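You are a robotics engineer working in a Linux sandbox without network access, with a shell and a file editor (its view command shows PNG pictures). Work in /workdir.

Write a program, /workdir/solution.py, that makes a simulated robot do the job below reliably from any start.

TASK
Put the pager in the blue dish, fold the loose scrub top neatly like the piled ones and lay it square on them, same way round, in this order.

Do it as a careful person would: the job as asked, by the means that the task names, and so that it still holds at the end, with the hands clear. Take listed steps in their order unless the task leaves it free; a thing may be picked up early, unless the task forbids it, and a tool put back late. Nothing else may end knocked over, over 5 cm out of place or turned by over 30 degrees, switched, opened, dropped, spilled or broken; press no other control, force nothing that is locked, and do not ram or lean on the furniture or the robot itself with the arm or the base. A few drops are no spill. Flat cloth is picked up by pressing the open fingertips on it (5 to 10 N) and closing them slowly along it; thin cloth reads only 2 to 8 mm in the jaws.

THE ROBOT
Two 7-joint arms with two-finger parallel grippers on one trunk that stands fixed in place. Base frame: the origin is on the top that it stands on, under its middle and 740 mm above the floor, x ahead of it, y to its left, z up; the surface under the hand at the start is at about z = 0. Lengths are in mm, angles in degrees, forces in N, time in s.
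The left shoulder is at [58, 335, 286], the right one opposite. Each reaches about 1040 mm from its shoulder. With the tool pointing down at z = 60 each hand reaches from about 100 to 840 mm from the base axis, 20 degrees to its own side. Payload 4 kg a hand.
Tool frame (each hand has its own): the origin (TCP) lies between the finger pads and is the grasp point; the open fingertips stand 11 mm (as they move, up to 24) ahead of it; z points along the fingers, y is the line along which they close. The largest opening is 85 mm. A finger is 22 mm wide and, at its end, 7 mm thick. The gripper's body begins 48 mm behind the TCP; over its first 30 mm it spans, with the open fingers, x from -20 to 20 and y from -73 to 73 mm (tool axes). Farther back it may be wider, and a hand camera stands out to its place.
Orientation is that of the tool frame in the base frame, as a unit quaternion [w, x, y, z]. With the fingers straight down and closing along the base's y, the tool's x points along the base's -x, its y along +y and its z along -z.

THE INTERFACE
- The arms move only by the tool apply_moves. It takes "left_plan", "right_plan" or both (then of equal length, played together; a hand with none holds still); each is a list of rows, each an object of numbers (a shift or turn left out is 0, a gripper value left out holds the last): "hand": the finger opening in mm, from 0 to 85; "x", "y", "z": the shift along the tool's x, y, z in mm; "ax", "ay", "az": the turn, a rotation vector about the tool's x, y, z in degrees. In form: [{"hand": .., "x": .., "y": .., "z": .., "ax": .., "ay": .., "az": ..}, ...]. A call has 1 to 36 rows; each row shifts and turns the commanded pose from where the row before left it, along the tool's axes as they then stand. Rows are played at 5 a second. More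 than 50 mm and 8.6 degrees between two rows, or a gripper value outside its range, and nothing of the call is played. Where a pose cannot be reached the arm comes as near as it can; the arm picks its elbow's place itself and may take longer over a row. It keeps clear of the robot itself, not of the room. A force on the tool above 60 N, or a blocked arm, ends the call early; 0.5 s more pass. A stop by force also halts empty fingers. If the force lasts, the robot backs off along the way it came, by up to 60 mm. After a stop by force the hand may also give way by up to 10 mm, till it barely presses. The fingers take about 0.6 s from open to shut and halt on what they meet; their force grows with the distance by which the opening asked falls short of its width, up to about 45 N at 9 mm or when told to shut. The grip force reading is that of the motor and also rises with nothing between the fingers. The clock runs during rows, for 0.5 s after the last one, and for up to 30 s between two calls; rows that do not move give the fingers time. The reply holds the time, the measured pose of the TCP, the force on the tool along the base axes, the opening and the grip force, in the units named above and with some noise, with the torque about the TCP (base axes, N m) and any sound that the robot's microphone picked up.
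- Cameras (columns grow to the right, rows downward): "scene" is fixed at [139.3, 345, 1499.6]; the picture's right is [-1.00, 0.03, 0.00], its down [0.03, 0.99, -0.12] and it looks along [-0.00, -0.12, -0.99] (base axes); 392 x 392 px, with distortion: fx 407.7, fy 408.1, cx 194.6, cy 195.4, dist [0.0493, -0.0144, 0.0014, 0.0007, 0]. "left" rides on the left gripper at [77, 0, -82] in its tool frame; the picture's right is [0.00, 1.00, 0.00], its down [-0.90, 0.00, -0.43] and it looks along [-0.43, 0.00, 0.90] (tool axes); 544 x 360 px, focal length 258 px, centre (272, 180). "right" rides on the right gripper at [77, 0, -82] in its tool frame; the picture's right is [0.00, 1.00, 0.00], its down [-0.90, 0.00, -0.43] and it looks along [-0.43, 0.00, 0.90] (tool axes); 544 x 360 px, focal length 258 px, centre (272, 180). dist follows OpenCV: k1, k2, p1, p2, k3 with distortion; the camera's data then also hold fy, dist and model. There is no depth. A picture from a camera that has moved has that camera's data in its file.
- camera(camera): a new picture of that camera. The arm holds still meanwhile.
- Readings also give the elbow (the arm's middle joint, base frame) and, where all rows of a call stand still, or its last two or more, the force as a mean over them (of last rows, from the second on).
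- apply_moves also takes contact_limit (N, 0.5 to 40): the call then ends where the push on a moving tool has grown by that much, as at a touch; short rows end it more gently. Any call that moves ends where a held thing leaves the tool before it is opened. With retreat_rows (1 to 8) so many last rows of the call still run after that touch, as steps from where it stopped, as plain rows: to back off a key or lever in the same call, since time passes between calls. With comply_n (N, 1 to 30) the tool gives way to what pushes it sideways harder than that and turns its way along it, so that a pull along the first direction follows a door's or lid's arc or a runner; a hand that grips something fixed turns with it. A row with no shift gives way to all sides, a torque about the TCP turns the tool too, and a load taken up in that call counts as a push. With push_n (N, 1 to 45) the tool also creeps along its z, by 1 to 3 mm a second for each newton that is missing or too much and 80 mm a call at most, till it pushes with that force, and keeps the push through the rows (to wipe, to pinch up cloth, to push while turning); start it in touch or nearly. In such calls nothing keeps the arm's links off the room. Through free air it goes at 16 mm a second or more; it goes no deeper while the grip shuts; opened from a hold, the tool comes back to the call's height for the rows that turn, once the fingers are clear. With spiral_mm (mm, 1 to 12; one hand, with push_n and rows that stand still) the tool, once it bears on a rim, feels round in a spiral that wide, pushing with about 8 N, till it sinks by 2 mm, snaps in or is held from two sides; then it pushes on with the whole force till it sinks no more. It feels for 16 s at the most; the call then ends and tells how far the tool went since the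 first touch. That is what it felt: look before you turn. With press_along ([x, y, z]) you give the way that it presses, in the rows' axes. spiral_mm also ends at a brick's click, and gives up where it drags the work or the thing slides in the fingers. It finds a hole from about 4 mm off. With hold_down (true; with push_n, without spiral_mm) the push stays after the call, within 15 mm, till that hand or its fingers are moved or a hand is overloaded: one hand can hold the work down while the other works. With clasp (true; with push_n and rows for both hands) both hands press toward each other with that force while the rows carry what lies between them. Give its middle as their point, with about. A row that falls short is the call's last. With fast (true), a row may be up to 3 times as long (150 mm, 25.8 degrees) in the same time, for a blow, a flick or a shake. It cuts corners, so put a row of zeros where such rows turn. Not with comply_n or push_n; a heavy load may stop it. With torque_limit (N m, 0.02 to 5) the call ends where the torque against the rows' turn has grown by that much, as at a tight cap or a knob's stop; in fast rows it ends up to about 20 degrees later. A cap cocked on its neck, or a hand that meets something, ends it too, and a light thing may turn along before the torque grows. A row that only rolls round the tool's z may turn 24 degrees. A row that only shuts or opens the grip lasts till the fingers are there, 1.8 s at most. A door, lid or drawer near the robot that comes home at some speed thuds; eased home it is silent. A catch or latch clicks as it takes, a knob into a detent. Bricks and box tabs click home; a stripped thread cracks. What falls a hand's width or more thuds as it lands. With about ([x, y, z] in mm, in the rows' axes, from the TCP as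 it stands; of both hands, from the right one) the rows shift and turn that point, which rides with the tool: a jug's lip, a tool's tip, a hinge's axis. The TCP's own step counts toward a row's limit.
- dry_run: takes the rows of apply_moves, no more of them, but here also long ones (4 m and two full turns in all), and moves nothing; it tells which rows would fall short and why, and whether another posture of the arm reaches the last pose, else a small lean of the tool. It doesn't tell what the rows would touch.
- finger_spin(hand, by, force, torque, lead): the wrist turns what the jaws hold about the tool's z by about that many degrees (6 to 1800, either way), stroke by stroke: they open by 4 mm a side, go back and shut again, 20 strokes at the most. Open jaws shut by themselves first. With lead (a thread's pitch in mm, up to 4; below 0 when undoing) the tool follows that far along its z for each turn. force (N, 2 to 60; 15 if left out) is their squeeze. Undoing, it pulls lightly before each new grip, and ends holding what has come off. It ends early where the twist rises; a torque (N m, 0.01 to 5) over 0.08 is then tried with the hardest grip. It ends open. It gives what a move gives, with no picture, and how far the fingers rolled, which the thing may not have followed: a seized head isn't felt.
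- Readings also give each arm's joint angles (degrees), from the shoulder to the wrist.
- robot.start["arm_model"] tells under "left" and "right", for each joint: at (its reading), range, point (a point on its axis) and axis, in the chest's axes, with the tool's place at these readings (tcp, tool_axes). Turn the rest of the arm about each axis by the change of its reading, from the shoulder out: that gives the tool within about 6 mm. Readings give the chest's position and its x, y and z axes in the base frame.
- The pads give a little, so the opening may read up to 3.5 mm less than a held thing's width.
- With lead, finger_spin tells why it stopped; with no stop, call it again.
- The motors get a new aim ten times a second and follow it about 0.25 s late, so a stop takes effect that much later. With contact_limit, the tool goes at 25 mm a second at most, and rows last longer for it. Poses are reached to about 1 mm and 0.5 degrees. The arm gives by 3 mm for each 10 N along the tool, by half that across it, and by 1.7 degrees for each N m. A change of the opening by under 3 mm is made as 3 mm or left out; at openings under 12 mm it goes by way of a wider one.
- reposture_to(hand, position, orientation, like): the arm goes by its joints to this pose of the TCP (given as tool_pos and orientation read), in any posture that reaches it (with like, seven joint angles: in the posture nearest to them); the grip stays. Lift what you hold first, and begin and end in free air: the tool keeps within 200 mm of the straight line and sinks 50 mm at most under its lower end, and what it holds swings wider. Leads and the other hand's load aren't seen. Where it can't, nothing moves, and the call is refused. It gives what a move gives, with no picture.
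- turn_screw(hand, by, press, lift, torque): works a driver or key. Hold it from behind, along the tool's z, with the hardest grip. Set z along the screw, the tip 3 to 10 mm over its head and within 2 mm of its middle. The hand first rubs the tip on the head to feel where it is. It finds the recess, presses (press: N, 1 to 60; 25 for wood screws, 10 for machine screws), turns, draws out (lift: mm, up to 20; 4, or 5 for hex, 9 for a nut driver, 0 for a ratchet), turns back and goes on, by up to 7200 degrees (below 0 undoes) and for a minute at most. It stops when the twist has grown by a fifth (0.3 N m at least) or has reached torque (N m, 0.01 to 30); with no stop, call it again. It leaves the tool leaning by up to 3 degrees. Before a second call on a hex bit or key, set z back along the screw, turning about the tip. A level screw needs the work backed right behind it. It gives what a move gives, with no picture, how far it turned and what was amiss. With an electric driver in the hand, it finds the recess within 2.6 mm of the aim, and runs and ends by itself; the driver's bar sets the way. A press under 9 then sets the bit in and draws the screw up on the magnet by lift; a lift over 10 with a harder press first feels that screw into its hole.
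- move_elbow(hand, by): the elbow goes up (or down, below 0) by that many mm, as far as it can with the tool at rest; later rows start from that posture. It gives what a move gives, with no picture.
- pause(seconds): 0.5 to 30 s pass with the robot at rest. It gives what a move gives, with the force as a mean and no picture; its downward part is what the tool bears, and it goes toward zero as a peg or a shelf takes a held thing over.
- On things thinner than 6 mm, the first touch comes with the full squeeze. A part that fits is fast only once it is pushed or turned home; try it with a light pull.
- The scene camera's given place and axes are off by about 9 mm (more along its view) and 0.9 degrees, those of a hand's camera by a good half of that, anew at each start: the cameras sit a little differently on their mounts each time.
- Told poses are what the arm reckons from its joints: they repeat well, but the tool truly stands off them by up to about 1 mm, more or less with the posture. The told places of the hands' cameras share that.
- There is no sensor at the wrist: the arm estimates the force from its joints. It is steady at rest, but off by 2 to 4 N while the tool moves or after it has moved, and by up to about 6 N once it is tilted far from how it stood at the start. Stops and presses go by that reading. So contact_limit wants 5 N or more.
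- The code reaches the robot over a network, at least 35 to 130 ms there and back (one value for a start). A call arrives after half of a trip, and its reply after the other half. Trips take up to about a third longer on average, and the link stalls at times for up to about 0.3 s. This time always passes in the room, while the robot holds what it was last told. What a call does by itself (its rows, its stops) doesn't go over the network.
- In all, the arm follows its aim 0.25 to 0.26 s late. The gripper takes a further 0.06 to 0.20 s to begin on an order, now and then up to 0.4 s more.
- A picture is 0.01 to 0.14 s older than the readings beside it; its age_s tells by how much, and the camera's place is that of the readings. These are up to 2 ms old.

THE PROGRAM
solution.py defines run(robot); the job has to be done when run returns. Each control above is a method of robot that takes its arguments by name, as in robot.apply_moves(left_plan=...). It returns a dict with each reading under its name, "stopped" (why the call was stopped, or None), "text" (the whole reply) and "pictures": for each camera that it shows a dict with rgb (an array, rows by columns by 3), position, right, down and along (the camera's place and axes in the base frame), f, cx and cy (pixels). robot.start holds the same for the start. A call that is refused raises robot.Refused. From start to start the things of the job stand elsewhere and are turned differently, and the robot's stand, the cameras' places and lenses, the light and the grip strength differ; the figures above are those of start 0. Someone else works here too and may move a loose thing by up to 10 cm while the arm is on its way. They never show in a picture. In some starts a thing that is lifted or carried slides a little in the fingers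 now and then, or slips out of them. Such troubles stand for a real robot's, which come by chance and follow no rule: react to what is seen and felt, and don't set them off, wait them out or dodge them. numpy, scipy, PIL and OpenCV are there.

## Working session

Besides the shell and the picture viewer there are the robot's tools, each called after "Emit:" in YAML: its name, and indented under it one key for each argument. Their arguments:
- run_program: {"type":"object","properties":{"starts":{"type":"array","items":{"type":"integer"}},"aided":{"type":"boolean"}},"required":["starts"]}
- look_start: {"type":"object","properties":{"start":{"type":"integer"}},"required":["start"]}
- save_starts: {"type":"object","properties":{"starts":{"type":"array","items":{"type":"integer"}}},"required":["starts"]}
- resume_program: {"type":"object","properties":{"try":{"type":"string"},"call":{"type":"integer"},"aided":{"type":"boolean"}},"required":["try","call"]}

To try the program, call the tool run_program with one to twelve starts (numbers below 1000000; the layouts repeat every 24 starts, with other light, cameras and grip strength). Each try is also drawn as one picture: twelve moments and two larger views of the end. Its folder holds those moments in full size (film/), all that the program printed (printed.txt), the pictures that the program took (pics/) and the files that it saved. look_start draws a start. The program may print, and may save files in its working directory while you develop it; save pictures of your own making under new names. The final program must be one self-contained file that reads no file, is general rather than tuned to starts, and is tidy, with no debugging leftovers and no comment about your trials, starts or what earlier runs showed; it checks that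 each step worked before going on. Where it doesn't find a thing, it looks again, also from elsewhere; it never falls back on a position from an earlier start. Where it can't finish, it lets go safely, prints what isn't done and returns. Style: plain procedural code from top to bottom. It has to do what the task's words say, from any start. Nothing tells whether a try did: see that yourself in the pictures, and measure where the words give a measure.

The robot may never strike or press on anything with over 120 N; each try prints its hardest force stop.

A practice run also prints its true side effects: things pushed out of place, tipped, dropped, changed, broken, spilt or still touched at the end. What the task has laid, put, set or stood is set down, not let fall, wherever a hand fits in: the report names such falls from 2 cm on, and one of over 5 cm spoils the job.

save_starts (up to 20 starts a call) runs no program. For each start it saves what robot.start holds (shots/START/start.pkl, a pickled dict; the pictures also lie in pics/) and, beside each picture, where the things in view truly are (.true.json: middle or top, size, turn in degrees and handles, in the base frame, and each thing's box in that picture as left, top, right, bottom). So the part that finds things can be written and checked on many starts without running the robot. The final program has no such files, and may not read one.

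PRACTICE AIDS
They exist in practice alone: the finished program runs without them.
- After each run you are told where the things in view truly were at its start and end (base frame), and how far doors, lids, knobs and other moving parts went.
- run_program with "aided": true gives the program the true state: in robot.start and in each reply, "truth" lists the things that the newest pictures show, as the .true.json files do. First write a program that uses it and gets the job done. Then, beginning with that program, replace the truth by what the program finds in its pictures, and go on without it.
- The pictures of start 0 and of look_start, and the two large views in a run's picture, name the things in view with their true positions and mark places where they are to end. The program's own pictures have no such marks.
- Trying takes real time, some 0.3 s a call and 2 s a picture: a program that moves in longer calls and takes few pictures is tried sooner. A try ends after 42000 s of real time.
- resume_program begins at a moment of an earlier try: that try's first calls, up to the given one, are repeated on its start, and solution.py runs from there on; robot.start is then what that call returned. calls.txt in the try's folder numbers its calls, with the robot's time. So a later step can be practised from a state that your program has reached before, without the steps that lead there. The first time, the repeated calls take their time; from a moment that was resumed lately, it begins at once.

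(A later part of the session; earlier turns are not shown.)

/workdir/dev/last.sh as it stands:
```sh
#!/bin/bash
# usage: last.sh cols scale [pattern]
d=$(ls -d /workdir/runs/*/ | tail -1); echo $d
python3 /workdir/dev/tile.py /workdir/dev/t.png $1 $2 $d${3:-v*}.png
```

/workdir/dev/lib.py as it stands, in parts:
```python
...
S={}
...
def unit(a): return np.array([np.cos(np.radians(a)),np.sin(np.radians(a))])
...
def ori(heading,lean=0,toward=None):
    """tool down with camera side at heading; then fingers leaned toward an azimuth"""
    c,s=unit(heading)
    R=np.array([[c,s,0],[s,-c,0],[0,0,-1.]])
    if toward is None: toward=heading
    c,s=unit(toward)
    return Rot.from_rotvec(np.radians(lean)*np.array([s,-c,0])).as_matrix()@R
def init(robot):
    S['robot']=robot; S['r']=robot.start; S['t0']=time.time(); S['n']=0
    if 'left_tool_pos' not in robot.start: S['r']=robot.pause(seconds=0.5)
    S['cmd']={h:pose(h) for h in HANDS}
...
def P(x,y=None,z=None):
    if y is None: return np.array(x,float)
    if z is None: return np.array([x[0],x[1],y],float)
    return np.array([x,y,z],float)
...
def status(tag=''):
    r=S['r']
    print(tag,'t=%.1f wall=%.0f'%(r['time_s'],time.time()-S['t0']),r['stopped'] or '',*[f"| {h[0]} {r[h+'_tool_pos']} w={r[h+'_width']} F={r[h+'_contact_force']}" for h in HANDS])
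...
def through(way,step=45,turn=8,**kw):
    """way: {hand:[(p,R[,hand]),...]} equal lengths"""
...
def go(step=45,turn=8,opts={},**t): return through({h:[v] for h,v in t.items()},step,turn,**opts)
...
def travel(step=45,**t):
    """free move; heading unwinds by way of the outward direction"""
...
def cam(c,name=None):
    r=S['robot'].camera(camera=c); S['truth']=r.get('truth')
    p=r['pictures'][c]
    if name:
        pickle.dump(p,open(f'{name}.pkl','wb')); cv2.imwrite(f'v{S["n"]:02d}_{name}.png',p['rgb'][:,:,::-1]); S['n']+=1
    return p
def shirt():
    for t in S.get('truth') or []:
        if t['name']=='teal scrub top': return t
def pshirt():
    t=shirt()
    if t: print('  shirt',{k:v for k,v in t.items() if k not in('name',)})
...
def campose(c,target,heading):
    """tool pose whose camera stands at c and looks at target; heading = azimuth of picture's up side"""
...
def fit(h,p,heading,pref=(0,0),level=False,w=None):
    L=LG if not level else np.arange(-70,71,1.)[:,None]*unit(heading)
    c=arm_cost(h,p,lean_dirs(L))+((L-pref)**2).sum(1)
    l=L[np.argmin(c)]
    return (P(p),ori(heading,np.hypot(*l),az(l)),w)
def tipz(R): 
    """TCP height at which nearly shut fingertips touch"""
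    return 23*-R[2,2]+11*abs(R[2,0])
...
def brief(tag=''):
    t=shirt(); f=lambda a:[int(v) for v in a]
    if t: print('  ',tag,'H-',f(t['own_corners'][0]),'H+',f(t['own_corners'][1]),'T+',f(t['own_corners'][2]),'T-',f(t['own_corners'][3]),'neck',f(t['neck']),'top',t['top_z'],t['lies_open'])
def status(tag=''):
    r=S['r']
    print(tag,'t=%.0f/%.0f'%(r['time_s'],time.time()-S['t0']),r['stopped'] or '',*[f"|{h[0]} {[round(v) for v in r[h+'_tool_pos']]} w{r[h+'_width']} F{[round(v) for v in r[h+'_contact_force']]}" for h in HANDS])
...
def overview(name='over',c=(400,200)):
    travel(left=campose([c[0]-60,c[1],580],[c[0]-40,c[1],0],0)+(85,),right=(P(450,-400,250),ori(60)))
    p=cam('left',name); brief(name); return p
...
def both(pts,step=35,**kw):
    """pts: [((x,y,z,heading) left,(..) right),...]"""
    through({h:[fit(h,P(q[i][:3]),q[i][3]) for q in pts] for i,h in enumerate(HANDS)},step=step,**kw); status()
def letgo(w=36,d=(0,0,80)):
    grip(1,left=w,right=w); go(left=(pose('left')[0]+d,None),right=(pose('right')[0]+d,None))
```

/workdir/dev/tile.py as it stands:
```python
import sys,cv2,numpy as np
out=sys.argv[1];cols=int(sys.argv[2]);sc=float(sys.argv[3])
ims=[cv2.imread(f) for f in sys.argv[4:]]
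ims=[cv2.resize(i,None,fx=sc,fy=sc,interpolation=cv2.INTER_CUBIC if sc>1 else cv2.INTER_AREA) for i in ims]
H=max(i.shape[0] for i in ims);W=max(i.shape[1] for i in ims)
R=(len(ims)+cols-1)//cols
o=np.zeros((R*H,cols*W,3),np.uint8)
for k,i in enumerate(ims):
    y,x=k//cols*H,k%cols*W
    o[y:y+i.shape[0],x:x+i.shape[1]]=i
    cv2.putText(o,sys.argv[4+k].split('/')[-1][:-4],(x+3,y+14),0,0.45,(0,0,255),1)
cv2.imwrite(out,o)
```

Emit:
run_program:
  starts: [0,2]
  aided: true

```text
start 0: the program ran to its end; ended at 117 s after 43 calls; force stops 0; side effects: none; picture: runs/016_start0/film.png
truly, at the start (base frame, mm): pager middle [153.0, -58.0, 10.0], turned 83.0 degrees; dish top [181.0, 627.0, 4.0], turned 62.0 degrees; teal scrub top middle [327.0, 241.0, 7.0], its own corners (two of the hem, then the upper outer ends) [[579.0, 374.0, 2.0], [370.0, -76.0, 2.0], [387.0, -66.0, 5.0], [279.0, 303.0, 9.0]], the middle of its top edge [513.0, 298.0, 6.0], 49% lying open; blue dish middle [181.0, 627.0, 13.0], turned 62.0 degrees; folded teal scrub top middle [349.0, -310.0, 49.0], turned 95.0 degrees; folded teal scrub top middle [340.0, -312.0, 29.0], turned 96.0 degrees; folded teal scrub top middle [334.0, -316.0, 9.0], turned 93.0 degrees
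truly, at the end (base frame, mm): pager middle [180.0, 628.0, 14.0], turned -118.0 degrees; dish top [181.0, 627.0, 4.0], turned 62.0 degrees; teal scrub top middle [331.0, 223.0, 7.0], its own corners (two of the hem, then the upper outer ends) [[391.0, -139.0, 25.0], [286.0, -141.0, 21.0], [412.0, 408.0, 6.0], [421.0, 430.0, 17.0]], the middle of its top edge [315.0, 525.0, 2.0], 50% lying open; long red sample tube middle [497.0, -545.0, 59.0], turned 90.0 degrees; folded teal scrub top middle [349.0, -310.0, 49.0], turned 95.0 degrees; folded teal scrub top middle [340.0, -312.0, 29.0], turned 96.0 degrees; short yellow sample tube middle [497.0, -583.0, 46.0], turned 90.0 degrees; folded teal scrub top middle [334.0, -316.0, 9.0], turned 93.0 degrees; short yellow sample tube middle [497.0, -621.0, 46.0], turned 90.0 degrees; long red sample tube middle [497.0, -659.0, 59.0], turned 90.0 degrees; rotor cross middle [342.0, -670.0, 23.0], turned 90.0 degrees
variant 0
pager t=14/11  |l [153, -58, 120] w46.0 F[-2, -2, 1] |r [400, -350, 250] w85.2 F[1, 2, 0]
dish t=25/22  |l [180, 627, 150] w61.9 F[-1, 0, 2] |r [400, -350, 250] w85.2 F[1, 2, 0]
down t=32/33  |l [473, 107, 26] w36.4 F[-1, 0, 3] |r [413, -70, 218] w85.2 F[0, 0, 1]
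pinch t=36/82  |l [473, 107, 27] w3.1 F[-1, -2, 8] |r [413, -70, 218] w85.2 F[0, 0, 1]
   SHORT left 4.1 0.3 [12.5, 20.0, -9.1, 100.1, 3.3, 60.2, -42.6]
 t=38/116  |l [449, 191, 216] w3.1 F[-1, -1, 0] |r [413, -70, 218] w85.2 F[0, 0, 1]
    H- [584, 355, 2] H+ [383, -66, 2] T+ [507, 148, 30] T- [279, 306, 37] neck [487, 268, 46] top 204.0 0.43
down t=42/158  |l [449, 191, 216] w3.1 F[-1, -2, 0] |r [372, -36, 25] w36.4 F[-2, -1, 7]
pinch t=45/203  |l [449, 191, 216] w3.1 F[-1, -2, 0] |r [372, -35, 27] w4.0 F[-1, 2, 6]
   SHORT right 5.3 0.4 [58.9, 5.6, 29.1, 44.7, -1.6, 105.6, 58.6]
 t=50/361  |l [399, 478, 602] w3.1 F[0, -1, -1] |r [402, -102, 626] w4.0 F[0, 1, -1]
 t=57/615  |l [574, 483, 41] w3.1 F[-1, -1, 2] |r [608, -105, 39] w4.0 F[-1, 1, 2]
   up H- [218, -142, 2] H+ [630, -119, -33] T+ [454, 406, 1] T- [331, 394, 1] neck [403, 525, 2] top 38.0 0.77
len 655.8362981720362 [ 0. -1.] [1. 0.]
down t=71/681  |l [539, 490, 25] w36.4 F[-1, -3, 5] |r [557, -105, 26] w36.0 F[-1, 0, 4]
pinch t=80/798  |l [539, 490, 26] w3.6 F[-3, -3, 8] |r [558, -104, 27] w2.9 F[-1, 0, 7]
   SHORT right 4.3 0.2 [30.3, 38.9, 27.8, 37.4, -18.8, 93.7, 76.7]
 t=86/923  |l [650, 488, 398] w3.6 F[0, -3, 2] |r [650, -105, 396] w2.4 F[-1, 2, 0]
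    H- [648, -132, -6] H+ [676, -132, 303] T+ [680, 427, 160] T- [666, 419, -112] neck [650, 525, 253] top 388.0 0.13
 t=90/1090  |l [190, 490, 33] w3.6 F[-1, -3, 2] |r [188, -107, 35] w2.9 F[1, 0, 0]
   down H- [564, -137, 2] H+ [271, -134, 21] T+ [397, 408, 6] T- [628, 415, -48] neck [297, 521, 2] top 32.0 0.73
[ 0. -1.] [1. 0.]
down t=103/1199  |l [568, 428, 25] w36.8 F[-2, -2, 6] |r [541, -116, 25] w36.8 F[-1, 3, 5]
pinch t=106/1368  |l [569, 428, 26] w2.9 F[-1, -2, 7] |r [542, -116, 26] w4.0 F[0, 0, 8]
 t=110/1545  |l [335, 422, 34] w2.9 F[0, -1, 3] |r [393, -119, 34] w4.0 F[3, 1, 2]
   strip H- [391, -139, 25] H+ [286, -141, 21] T+ [412, 408, 6] T- [421, 430, 17] neck [315, 525, 2] top 30.0 0.5
 t=117/1683  |l [308, 199, 471] w85.2 F[-1, -1, 0] |r [449, -400, 248] w36.0 F[1, 2, 0]

start 2: the program ran to its end; ended at 120 s after 43 calls; force stops 0; side effects: none; picture: runs/016_start2/film.png
truly, at the start (base frame, mm): pager middle [195.0, -60.0, 10.0], turned 152.0 degrees; dish top [279.0, 610.0, 4.0], turned 97.0 degrees; teal scrub top middle [321.0, 258.0, 7.0], its own corners (two of the hem, then the upper outer ends) [[571.0, 393.0, 2.0], [367.0, -59.0, 2.0], [383.0, -48.0, 5.0], [272.0, 319.0, 9.0]], the middle of its top edge [506.0, 316.0, 6.0], 49% lying open; blue dish middle [279.0, 610.0, 13.0], turned 97.0 degrees; folded teal scrub top middle [398.0, -302.0, 49.0], turned 90.0 degrees; folded teal scrub top middle [388.0, -298.0, 29.0], turned 91.0 degrees; folded teal scrub top middle [381.0, -301.0, 9.0], turned 89.0 degrees
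truly, at the end (base frame, mm): pager middle [279.0, 610.0, 14.0], turned -83.0 degrees; dish top [279.0, 610.0, 4.0], turned 97.0 degrees; teal scrub top middle [340.0, 223.0, 7.0], its own corners (two of the hem, then the upper outer ends) [[405.0, -136.0, 26.0], [270.0, -142.0, 20.0], [422.0, 393.0, 6.0], [430.0, 434.0, 13.0]], the middle of its top edge [333.0, 526.0, 2.0], 51% lying open; folded teal scrub top middle [398.0, -302.0, 49.0], turned 90.0 degrees; long red sample tube middle [497.0, -545.0, 59.0], turned 90.0 degrees; folded teal scrub top middle [388.0, -298.0, 29.0], turned 91.0 degrees; folded teal scrub top middle [381.0, -301.0, 9.0], turned 89.0 degrees; short yellow sample tube middle [497.0, -583.0, 46.0], turned 90.0 degrees; short yellow sample tube middle [497.0, -621.0, 46.0], turned 90.0 degrees; long red sample tube middle [497.0, -659.0, 59.0], turned 90.0 degrees; rotor cross middle [342.0, -670.0, 23.0], turned 90.0 degrees
variant 1
pager t=14/11  |l [195, -60, 120] w46.1 F[0, 0, -2] |r [400, -350, 250] w85.2 F[0, 0, 0]
dish t=23/20  |l [279, 610, 151] w62.4 F[1, 0, -2] |r [400, -350, 250] w85.2 F[0, 0, 0]
down t=30/33  |l [467, 126, 26] w36.4 F[1, 1, 3] |r [411, -69, 219] w85.2 F[0, 0, -2]
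pinch t=38/138  |l [468, 126, 28] w6.5 F[0, 3, 7] |r [411, -69, 219] w85.2 F[0, 0, -2]
 t=40/161  |l [444, 208, 217] w3.6 F[-1, 1, -2] |r [411, -69, 219] w85.2 F[0, 0, -2]
    H- [577, 375, 2] H+ [394, -37, 2] T+ [488, 180, 24] T- [273, 317, 30] neck [494, 303, 58] top 204.0 0.43
down t=43/197  |l [444, 208, 216] w3.6 F[0, 1, -2] |r [384, -7, 25] w36.0 F[-2, 0, 6]
pinch t=51/305  |l [444, 208, 216] w3.6 F[0, 1, -2] |r [385, -5, 26] w7.1 F[-1, 1, 7]
   SHORT right 5.5 0.7 [58.1, 6.1, 30.4, 43.9, -3.5, 106.4, 60.0]
 t=55/367  |l [399, 480, 600] w3.6 F[1, -2, -2] |r [404, -104, 627] w4.4 F[-1, 1, 0]
   SHORT left 4.2 0.3 [-7.5, 48.2, 15.2, 86.5, -15.7, 47.1, -41.5]
 t=62/478  |l [579, 480, 41] w3.6 F[1, 1, -1] |r [610, -107, 39] w4.4 F[-1, 2, 0]
   up H- [251, -143, 2] H+ [627, -122, -37] T+ [469, 408, 4] T- [338, 389, 1] neck [405, 523, 2] top 33.0 0.76
len 656.3811773657134 [ 0.1 -1. ] [1.  0.1]
down t=75/535  |l [541, 489, 26] w36.7 F[-1, 0, 5] |r [572, -104, 25] w36.4 F[-1, 1, 3]
pinch t=82/679  |l [542, 490, 27] w6.0 F[0, 1, 7] |r [572, -103, 27] w3.6 F[0, 2, 7]
   SHORT left 4.3 0.5 [-6.9, 38.5, 23.2, 36.6, -14.1, 97.6, -68.2]
   SHORT right 5.1 0.3 [29.9, 39.0, 26.1, 37.0, -17.6, 93.8, 76.0]
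 t=88/838  |l [649, 492, 396] w4.1 F[0, 2, -3] |r [650, -103, 396] w3.6 F[1, 1, 0]
    H- [662, -128, -20] H+ [676, -133, 314] T+ [668, 417, 149] T- [655, 420, -118] neck [658, 527, 245] top 383.0 0.14
 t=92/1134  |l [189, 488, 34] w4.1 F[1, 1, 0] |r [188, -107, 35] w3.6 F[0, 1, 0]
   down H- [576, -133, 8] H+ [256, -136, 20] T+ [403, 399, 7] T- [623, 421, -55] neck [303, 520, 2] top 35.0 0.74
[ 0. -1.] [1. 0.]
down t=103/1240  |l [575, 430, 26] w36.0 F[0, 0, 3] |r [553, -112, 25] w36.7 F[0, 1, 4]
pinch t=111/1591  |l [576, 430, 27] w6.8 F[0, 0, 7] |r [553, -111, 26] w7.7 F[-2, 1, 7]
 t=114/1753  |l [341, 422, 33] w4.1 F[2, 0, 2] |r [405, -118, 34] w4.4 F[0, 0, 3]
   strip H- [405, -136, 26] H+ [270, -142, 20] T+ [422, 393, 6] T- [430, 434, 13] neck [333, 526, 2] top 30.0 0.51
 t=120/1847  |l [310, 202, 473] w85.2 F[1, 0, -1] |r [450, -400, 249] w36.4 F[-1, 1, 0]
```

```bash
cd /workdir; cp solution.py dev/exp_route3.py
python3 dev/grid.py 100,700,-220,620,5,1.1 runs/016_start0/{up,down,strip}.pkl runs/016_start2/{up,down,strip}.pkl
```

```text
(no output)
```

View /workdir/dev/t.png

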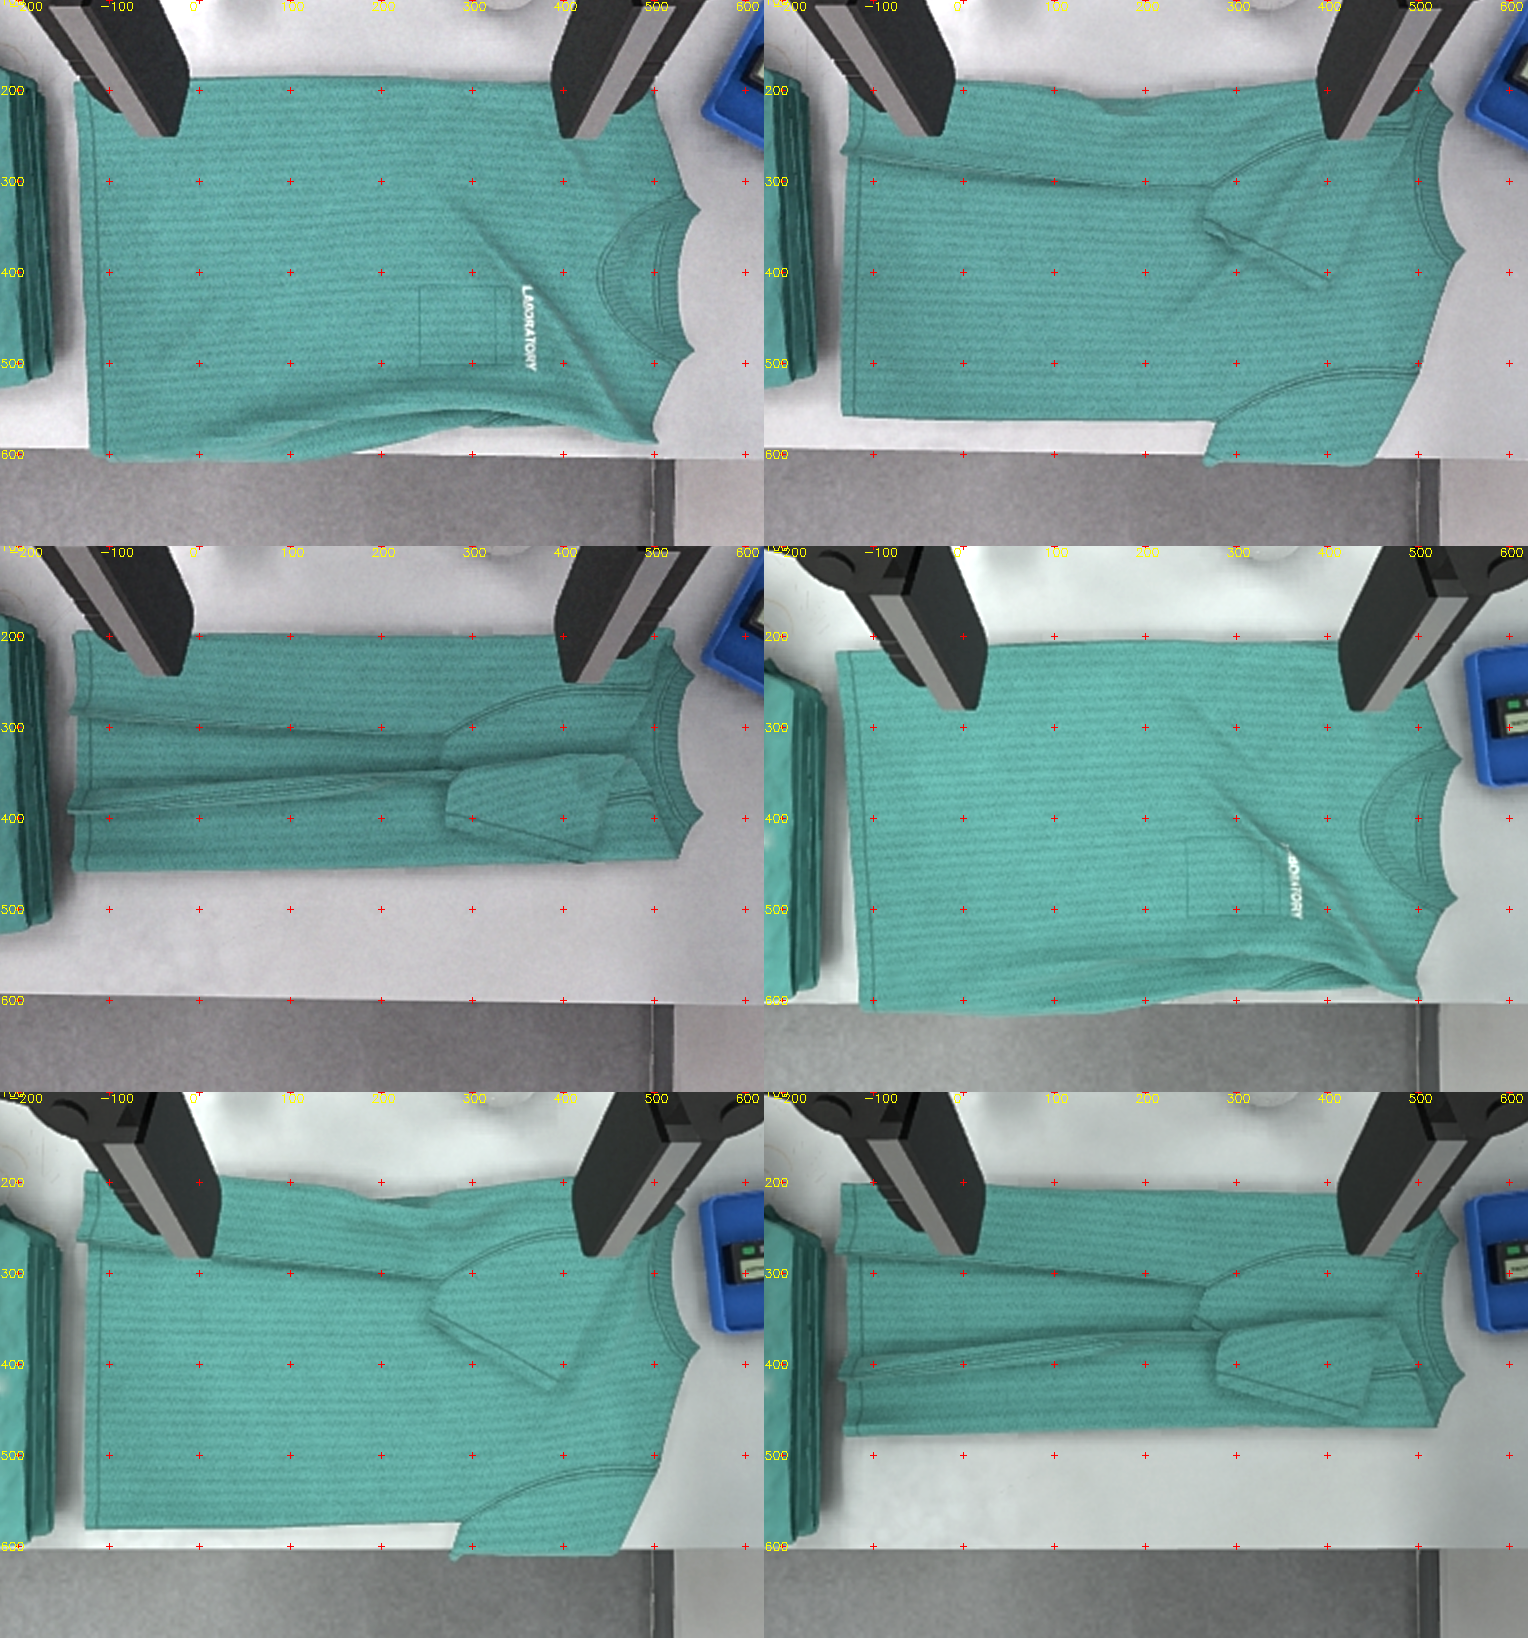

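```bash
cd /workdir
cat >> dev/lib.py <<'E'
def bite(spots,opening=50,n=7,push=8,z0=3,tilt=0):
    """spots {hand:(xy,heading,inward azimuth)}; tilt lowers the outer finger"""
    T={}
    for h,(xy,hd,inw) in spots.items():
        R=fit(h,P(xy,22),hd,level=True)[1]; c,s=unit(inw)
        R=Rot.from_rotvec(np.radians(tilt)*np.array([s,-c,0])).as_matrix()@R
        T[h]=(P(np.array(xy)-20*R[:2,2],z0+tipz(R)),R)
    travel(**{h:(p+[0,0,70],R,opening) for h,(p,R) in T.items()})
    through({h:[(p+[0,0,10],R),(p+[0,0,4],R),(p,R)] for h,(p,R) in T.items()},step=30); status('down')
    pl={h+'_plan':[dict(hand=opening*(1-k/n)) for k in range(0,n+1)]+[dict(hand=0)] for h in T}
    S['r']=S['robot'].apply_moves(**pl,push_n=push); status('bite')
E
cat > solution.py <<'E'
import sys; sys.path.insert(0,'/workdir/dev')
from lib import *
def run(robot):
    init(robot)
    xl,xr=457-17,195+17
    travel(left=(P(xl,-100,230),ori(-90)),right=(P(xr,-200,230),ori(90)))
    bite({'left':((xl,-124),-90,180),'right':((xr,-124),90,0)},tilt=4)
    cam('left','l');cam('right','r')
    W=lambda pts:[((xl,y,h+24,-90),(xr,y,h+24,90)) for y,h in pts]
    both(W([(-100,80),(-60,200),(-120,260),(-230,260)])); cam('left','l'); cam('right','r'); brief()
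    y0=shirt()['neck'][1]+20
    both(W([(y0-370,290),(y0-290,275),(y0-180,200),(y0-110,100),(y0-88,18)])); cam('left','l'); cam('right','r'); brief()
    letgo(40)
    overview('packet',(380,60)); t=shirt(); print(t)
    y0=t['neck'][1]+20; xc=t['neck'][0]
    xl,xr=xc-118,xc+118
    travel(left=(P(xl,y0,200),ori(0)),right=(P(xr,y0-100,200),ori(0)))
    bite({'left':((xl,y0-72),0,-90),'right':((xr,y0-72),0,-90)},opening=70,n=9,z0=6)
    cam('left','l');cam('right','r')
    c=np.array([349,-310.]); a=unit(5); e=unit(95)
    def Q(m,ang,z,hd=None): 
        m=np.array(m,float); return (tuple(m-118*unit(ang))+(z,ang),tuple(m+118*unit(ang))+(z,ang))
    both([Q((xc,y0-100),0,110),Q((xc,y0-200),0,280),Q((xc+30,y0-300),0,380)]); cam('scene','hang'); cam('left','l'); brief()
    f=c+180*a
    both([Q((450,-170),-45,390),Q(f,-85,385)]); cam('scene','over'); cam('left','l'); brief()
    both([Q(f-d*a,-85,59+24+h) for d,h in [(20,272),(70,255),(140,205),(205,125),(250,55),(262,22)]],step=30); brief()
    letgo(60)
    travel(left=campose([300,-280,560],[330,-300,59],0)+(85,),right=(P(500,-650,350),ori(-40)))
    cam('left','pile'); cam('scene','end'); pshirt()
E
```

```text
(no output)
```

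Emit:
resume_program:
  try: "runs/016_start0"
  call: 43
  aided: true

```text
start 0: the program ran to its end; ended at 178 s after 34 calls; force stops 0; side effects: none; picture: runs/017_start0/film.png
truly, at the start (base frame, mm): pager middle [153.0, -58.0, 10.0], turned 83.0 degrees; dish top [181.0, 627.0, 4.0], turned 62.0 degrees; teal scrub top middle [327.0, 241.0, 7.0], its own corners (two of the hem, then the upper outer ends) [[579.0, 374.0, 2.0], [370.0, -76.0, 2.0], [387.0, -66.0, 5.0], [279.0, 303.0, 9.0]], the middle of its top edge [513.0, 298.0, 6.0], 49% lying open; blue dish middle [181.0, 627.0, 13.0], turned 62.0 degrees; folded teal scrub top middle [349.0, -310.0, 49.0], turned 95.0 degrees; folded teal scrub top middle [340.0, -312.0, 29.0], turned 96.0 degrees; folded teal scrub top middle [334.0, -316.0, 9.0], turned 93.0 degrees
truly, at the end (base frame, mm): pager middle [180.0, 628.0, 14.0], turned -118.0 degrees; dish top [181.0, 627.0, 4.0], turned 62.0 degrees; teal scrub top middle [396.0, -278.0, 71.0], its own corners (two of the hem, then the upper outer ends) [[201.0, -411.0, 82.0], [198.0, -284.0, 60.0], [437.0, -182.0, 93.0], [526.0, -205.0, 37.0]], the middle of its top edge [381.0, -161.0, 37.0], 29% lying open; long red sample tube middle [497.0, -659.0, 59.0], turned 90.0 degrees; long red sample tube middle [497.0, -545.0, 59.0], turned 90.0 degrees; short yellow sample tube middle [497.0, -621.0, 46.0], turned 90.0 degrees; short yellow sample tube middle [497.0, -583.0, 46.0], turned 90.0 degrees; short yellow sample tube middle [497.0, -697.0, 46.0], turned 90.0 degrees; short yellow sample tube middle [497.0, -735.0, 46.0], turned 90.0 degrees; rotor cross middle [342.0, -670.0, 23.0], turned 90.0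 degrees; folded teal scrub top middle [349.0, -310.0, 49.0], turned 95.0 degrees; folded teal scrub top middle [340.0, -312.0, 29.0], turned 96.0 degrees; folded teal scrub top middle [334.0, -316.0, 9.0], turned 93.0 degrees
down t=123/26  |l [441, -124, 26] w49.9 F[-1, -2, 2] |r [211, -122, 26] w49.9 F[0, 2, 0]
bite t=132/322  |l [439, -125, 27] w8.8 F[-5, -3, 8] |r [212, -122, 27] w8.4 F[4, -1, 8]
   SHORT left 6.2 0.7 [45.1, 55.6, -48.5, 33.5, 42.4, 92.6, 20.0]
 t=135/448  |l [441, -231, 278] w8.4 F[-4, -2, 3] |r [215, -232, 282] w4.0 F[3, 2, 1]
    H- [408, -242, 283] H+ [261, -251, 266] T+ [406, 165, 5] T- [416, 186, 17] neck [311, 284, 2] top 284.0 0.39
 t=140/609  |l [442, 216, 41] w8.4 F[-6, -1, 4] |r [212, 216, 43] w4.0 F[5, -1, 3]
    H- [406, 204, 48] H+ [254, 196, 35] T+ [406, 166, 5] T- [415, 188, 8] neck [312, 284, 2] top 48.0 0.24
   SHORT right 4.3 1.0 [74.1, 44.4, -0.5, 75.7, 0.0, 60.1, 15.7]
   packet H- [395, 218, 63] H+ [266, 209, 51] T+ [403, 166, 5] T- [411, 189, 10] neck [311, 285, 2] top 63.0 0.24
{'name': 'teal scrub top', 'centre': [326.0, 127.0, 13.0], 'corners': [[449.0, -16.0, 20.0], [431.0, 283.0, 6.0], [187.0, 272.0, 15.0], [200.0, -20.0, 19.0]], 'top_z': 63.0, 'own_corners': [[395.0, 218.0, 63.0], [266.0, 209.0, 51.0], [403.0, 166.0, 5.0], [411.0, 189.0, 10.0]], 'lies_open': 0.24, 'neck': [311.0, 285.0, 2.0]}
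down t=154/763  |l [200, 233, 32] w70.0 F[-1, -2, 2] |r [429, 234, 29] w70.0 F[0, 1, 2]
bite t=159/989  |l [200, 233, 34] w8.4 F[-2, -1, 8] |r [431, 234, 32] w8.8 F[0, 0, 8]
   SHORT right 4.8 0.4 [51.7, 30.1, 24.1, 55.0, -11.9, 97.0, -31.7]
 t=162/1192  |l [225, 5, 378] w7.9 F[0, 0, 0] |r [458, 4, 375] w8.4 F[-2, 1, 0]
    H- [426, -21, 399] H+ [277, -39, 396] T+ [246, 66, 178] T- [239, -1, 27] neck [178, 44, 223] top 413.0 0.1
 t=166/1370  |l [517, -178, 387] w7.2 F[-3, -4, 1] |r [537, -412, 385] w7.9 F[-2, 4, 1]
    H- [510, -381, 409] H+ [477, -228, 401] T+ [586, -177, 199] T- [535, -195, 44] neck [568, -142, 235] top 425.0 0.09
 t=170/1551  |l [257, -199, 106] w7.2 F[0, -2, 2] |r [279, -435, 105] w7.9 F[0, 2, 0]
    H- [510, -381, 409] H+ [477, -228, 401] T+ [586, -177, 199] T- [535, -195, 44] neck [568, -142, 235] top 425.0 0.09
   SHORT left 47.6 15.9 [87.4, 46.1, 26.5, 24.2, 2.8, 102.7, -54.6]
   SHORT right 54.0 6.9 [-12.5, 28.8, 39.7, 70.4, -17.7, 87.0, 2.7]
  shirt {'centre': [396.0, -278.0, 71.0], 'corners': [[552.0, -355.0, 60.0], [527.0, -122.0, 28.0], [191.0, -220.0, 67.0], [220.0, -464.0, 85.0]], 'top_z': 118.0, 'own_corners': [[201.0, -411.0, 82.0], [198.0, -284.0, 60.0], [437.0, -182.0, 93.0], [526.0, -205.0, 37.0]], 'lies_open': 0.29, 'neck': [381.0, -161.0, 37.0]}
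```

```bash
cd /workdir; dev/last.sh 3 0.9
```

```text
/workdir/runs/017_start0/
```

View /workdir/dev/t.png

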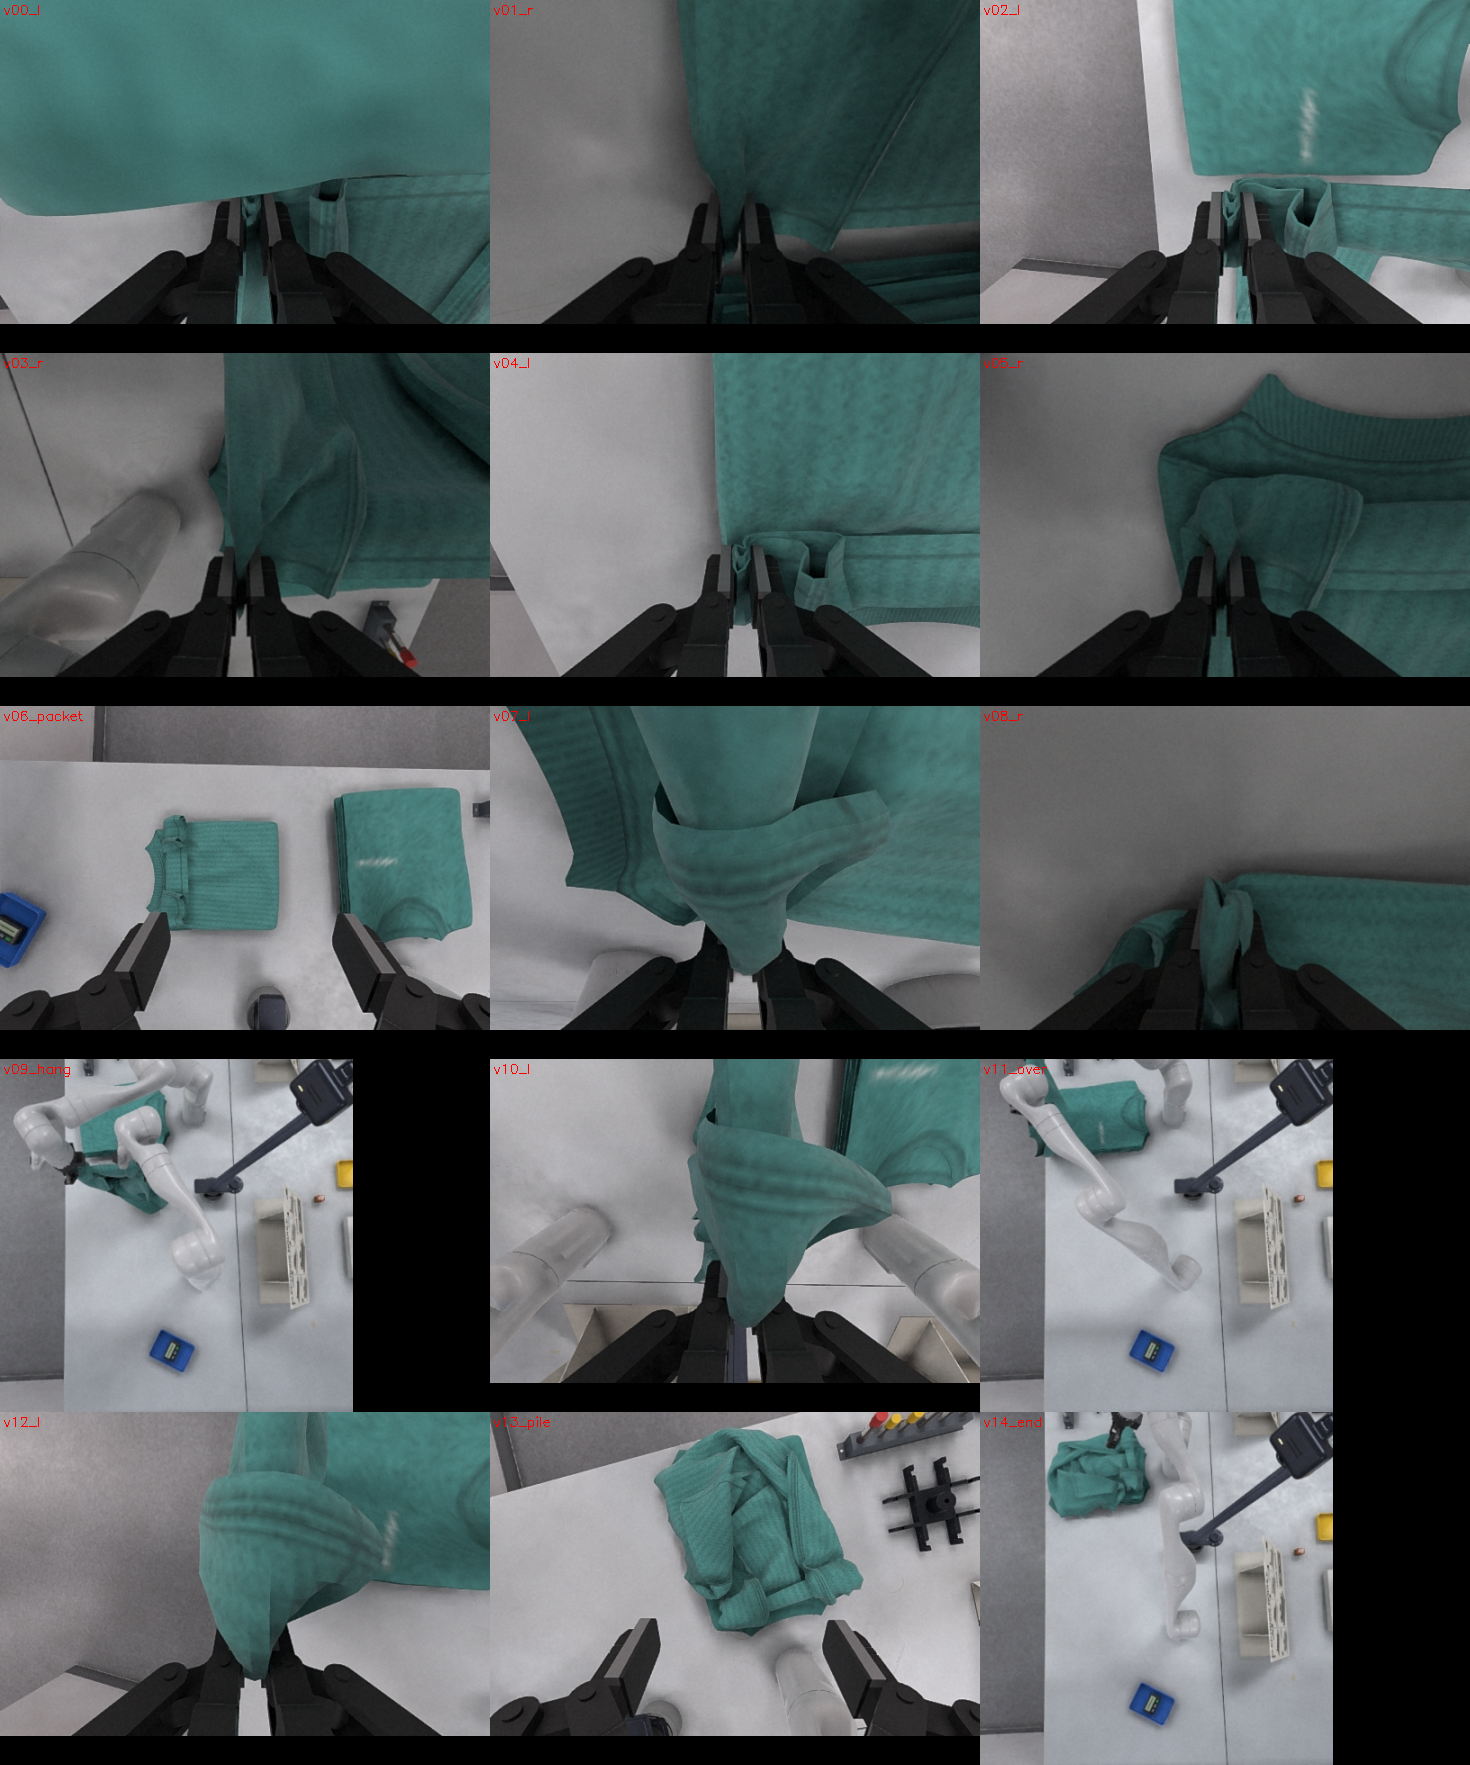

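```bash
cd /workdir; cp solution.py dev/exp_cross1.py
cat > solution.py <<'E'
import sys; sys.path.insert(0,'/workdir/dev')
from lib import *
def run(robot):
    init(robot)
    travel(left=(P(325,380,120),ori(0),0),right=(P(330,-200,230),ori(180)))
    go(left=(P(325,380,45),None)); go(step=10,left=(P(325,380,30),None)); status(); go(step=15,left=(P(325,412,30),None)); go(left=(P(325,412,120),None))
    overview('strip',(380,200)); t=shirt(); yh=(t['own_corners'][0][1]+t['own_corners'][1][1])/2
    L=np.array([457-13,yh+13]); R=np.array([195+4,yh+20])
    travel(left=(P(L,230),ori(45)),right=(P(R,230),ori(0)))
    bite({'left':(L,45,135),'right':(R,0,90)},opening=48,tilt=5)
    cam('left','l');cam('right','r')
    W=lambda pts:[((L[0]-16,y,h+24,30),(R[0]+2,y,h+24,0)) for y,h in pts]
    both(W([(-70,80),(-40,200),(-120,260),(-230,260)])); cam('left','l'); cam('right','r'); brief()
    y0=shirt()['neck'][1]+20
    both(W([(y0-s,h) for s,h in [(380,280),(300,265),(200,200),(130,110),(97,18)]])); cam('left','l'); cam('right','r'); brief()
    letgo(50,(0,15,80))
    overview('packet',(380,60)); t=shirt(); print(t)
E
```

```text
(no output)
```

Emit:
resume_program:
  try: "runs/016_start0"
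  call: 43
  aided: true

```text
start 0: the program ran to its end; ended at 161 s after 23 calls; force stops 0; side effects: none; picture: runs/018_start0/film.png
truly, at the start (base frame, mm): pager middle [153.0, -58.0, 10.0], turned 83.0 degrees; dish top [181.0, 627.0, 4.0], turned 62.0 degrees; teal scrub top middle [327.0, 241.0, 7.0], its own corners (two of the hem, then the upper outer ends) [[579.0, 374.0, 2.0], [370.0, -76.0, 2.0], [387.0, -66.0, 5.0], [279.0, 303.0, 9.0]], the middle of its top edge [513.0, 298.0, 6.0], 49% lying open; blue dish middle [181.0, 627.0, 13.0], turned 62.0 degrees; folded teal scrub top middle [349.0, -310.0, 49.0], turned 95.0 degrees; folded teal scrub top middle [340.0, -312.0, 29.0], turned 96.0 degrees; folded teal scrub top middle [334.0, -316.0, 9.0], turned 93.0 degrees
truly, at the end (base frame, mm): pager middle [180.0, 628.0, 14.0], turned -118.0 degrees; dish top [181.0, 627.0, 4.0], turned 62.0 degrees; teal scrub top middle [330.0, 92.0, 12.0], its own corners (two of the hem, then the upper outer ends) [[362.0, 238.0, 16.0], [284.0, 250.0, 4.0], [405.0, 153.0, 5.0], [414.0, 170.0, 10.0]], the middle of its top edge [307.0, 269.0, 2.0], 27% lying open; long red sample tube middle [497.0, -545.0, 59.0], turned 90.0 degrees; folded teal scrub top middle [349.0, -310.0, 49.0], turned 95.0 degrees; folded teal scrub top middle [340.0, -312.0, 29.0], turned 96.0 degrees; short yellow sample tube middle [497.0, -583.0, 46.0], turned 90.0 degrees; folded teal scrub top middle [334.0, -316.0, 9.0], turned 93.0 degrees; short yellow sample tube middle [497.0, -621.0, 46.0], turned 90.0 degrees; long red sample tube middle [497.0, -659.0, 59.0], turned 90.0 degrees; rotor cross middle [342.0, -670.0, 23.0],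 turned 90.0 degrees
 t=123/44  |l [326, 380, 30] w0.0 F[0, -2, 3] |r [330, -200, 230] w36.0 F[1, 0, 2]
   strip H- [359, -114, 21] H+ [287, -114, 21] T+ [410, 437, 6] T- [420, 456, 18] neck [310, 550, 2] top 30.0 0.5
down t=137/148  |l [445, -102, 27] w48.0 F[0, -2, 0] |r [200, -96, 26] w48.0 F[0, 2, 1]
bite t=146/332  |l [445, -102, 27] w3.6 F[-2, -1, 8] |r [201, -94, 26] w4.3 F[1, 1, 8]
   SHORT left 4.3 0.2 [48.5, 51.1, -28.5, 36.2, 23.1, 88.7, -94.9]
 t=150/420  |l [429, -228, 280] w3.6 F[-1, 0, 2] |r [200, -231, 281] w4.3 F[1, 1, 1]
    H- [362, -250, 271] H+ [283, -251, 284] T+ [406, 152, 5] T- [416, 170, 17] neck [307, 269, 2] top 284.0 0.39
 t=155/542  |l [426, 191, 40] w3.6 F[-1, -2, 3] |r [201, 191, 40] w4.3 F[0, 1, 1]
    H- [362, 223, 38] H+ [275, 189, 55] T+ [405, 153, 5] T- [414, 171, 7] neck [307, 269, 2] top 55.0 0.26
   packet H- [362, 238, 16] H+ [284, 250, 4] T+ [405, 153, 5] T- [414, 170, 10] neck [307, 269, 2] top 44.0 0.27
{'name': 'teal scrub top', 'centre': [330.0, 92.0, 12.0], 'corners': [[457.0, -57.0, 19.0], [432.0, 271.0, 5.0], [180.0, 251.0, 14.0], [199.0, -65.0, 16.0]], 'top_z': 44.0, 'own_corners': [[362.0, 238.0, 16.0], [284.0, 250.0, 4.0], [405.0, 153.0, 5.0], [414.0, 170.0, 10.0]], 'lies_open': 0.27, 'neck': [307.0, 269.0, 2.0]}
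```

```bash
cd /workdir; dev/last.sh 3 0.9
```

```text
/workdir/runs/018_start0/
```

View /workdir/dev/t.png

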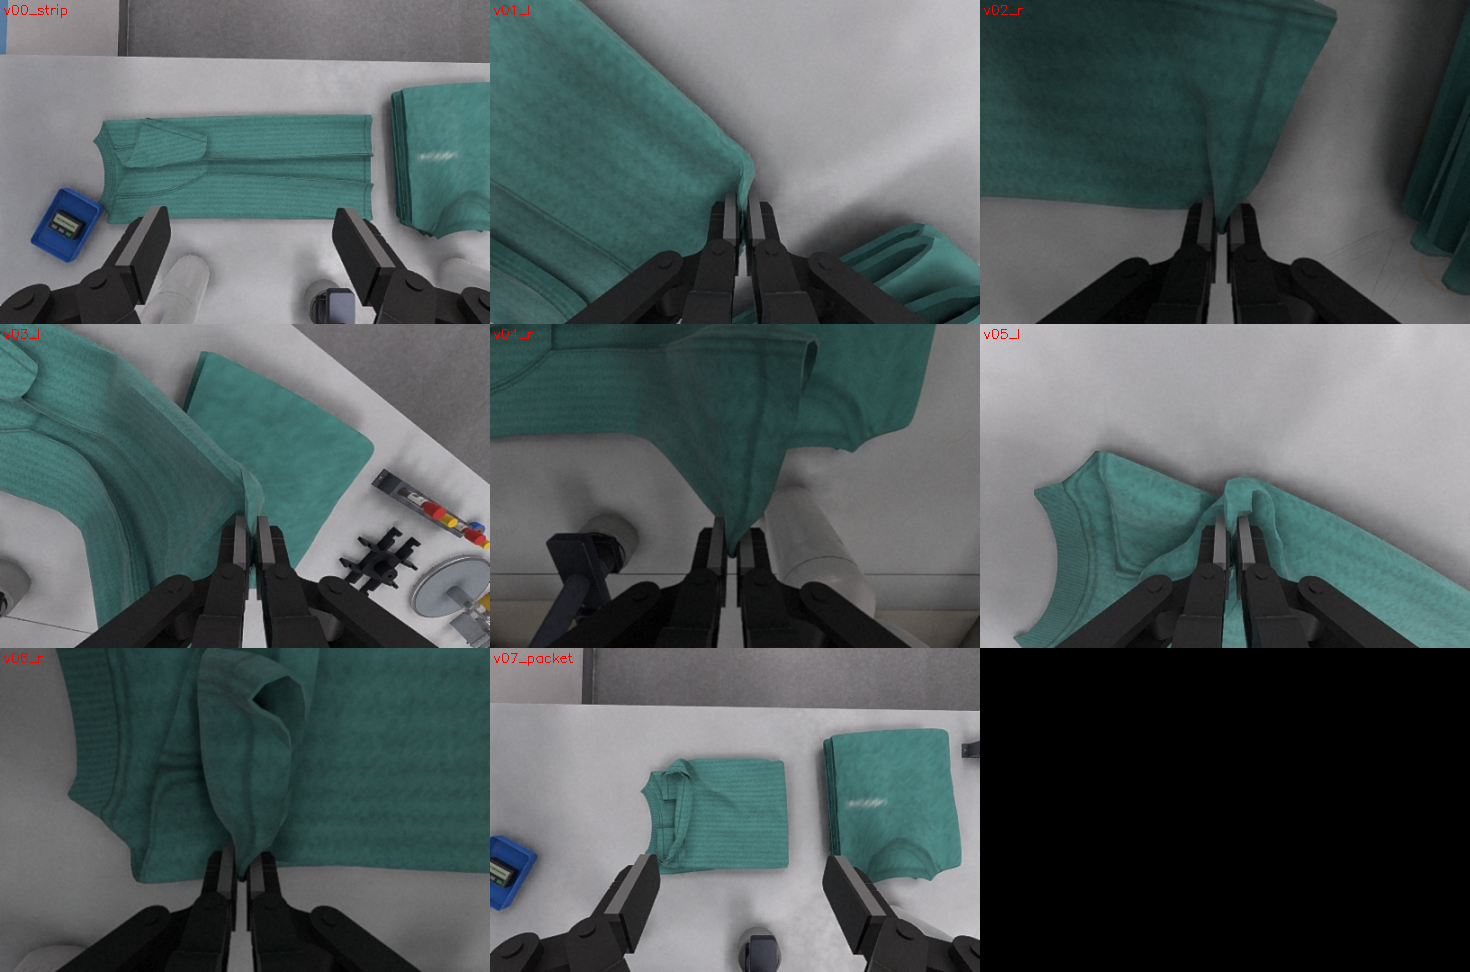

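```bash
cd /workdir; python3 dev/grid.py 150,500,-100,330,15,0.6 runs/017_start0/packet.pkl runs/018_start0/packet.pkl
```

```text
(no output)
```

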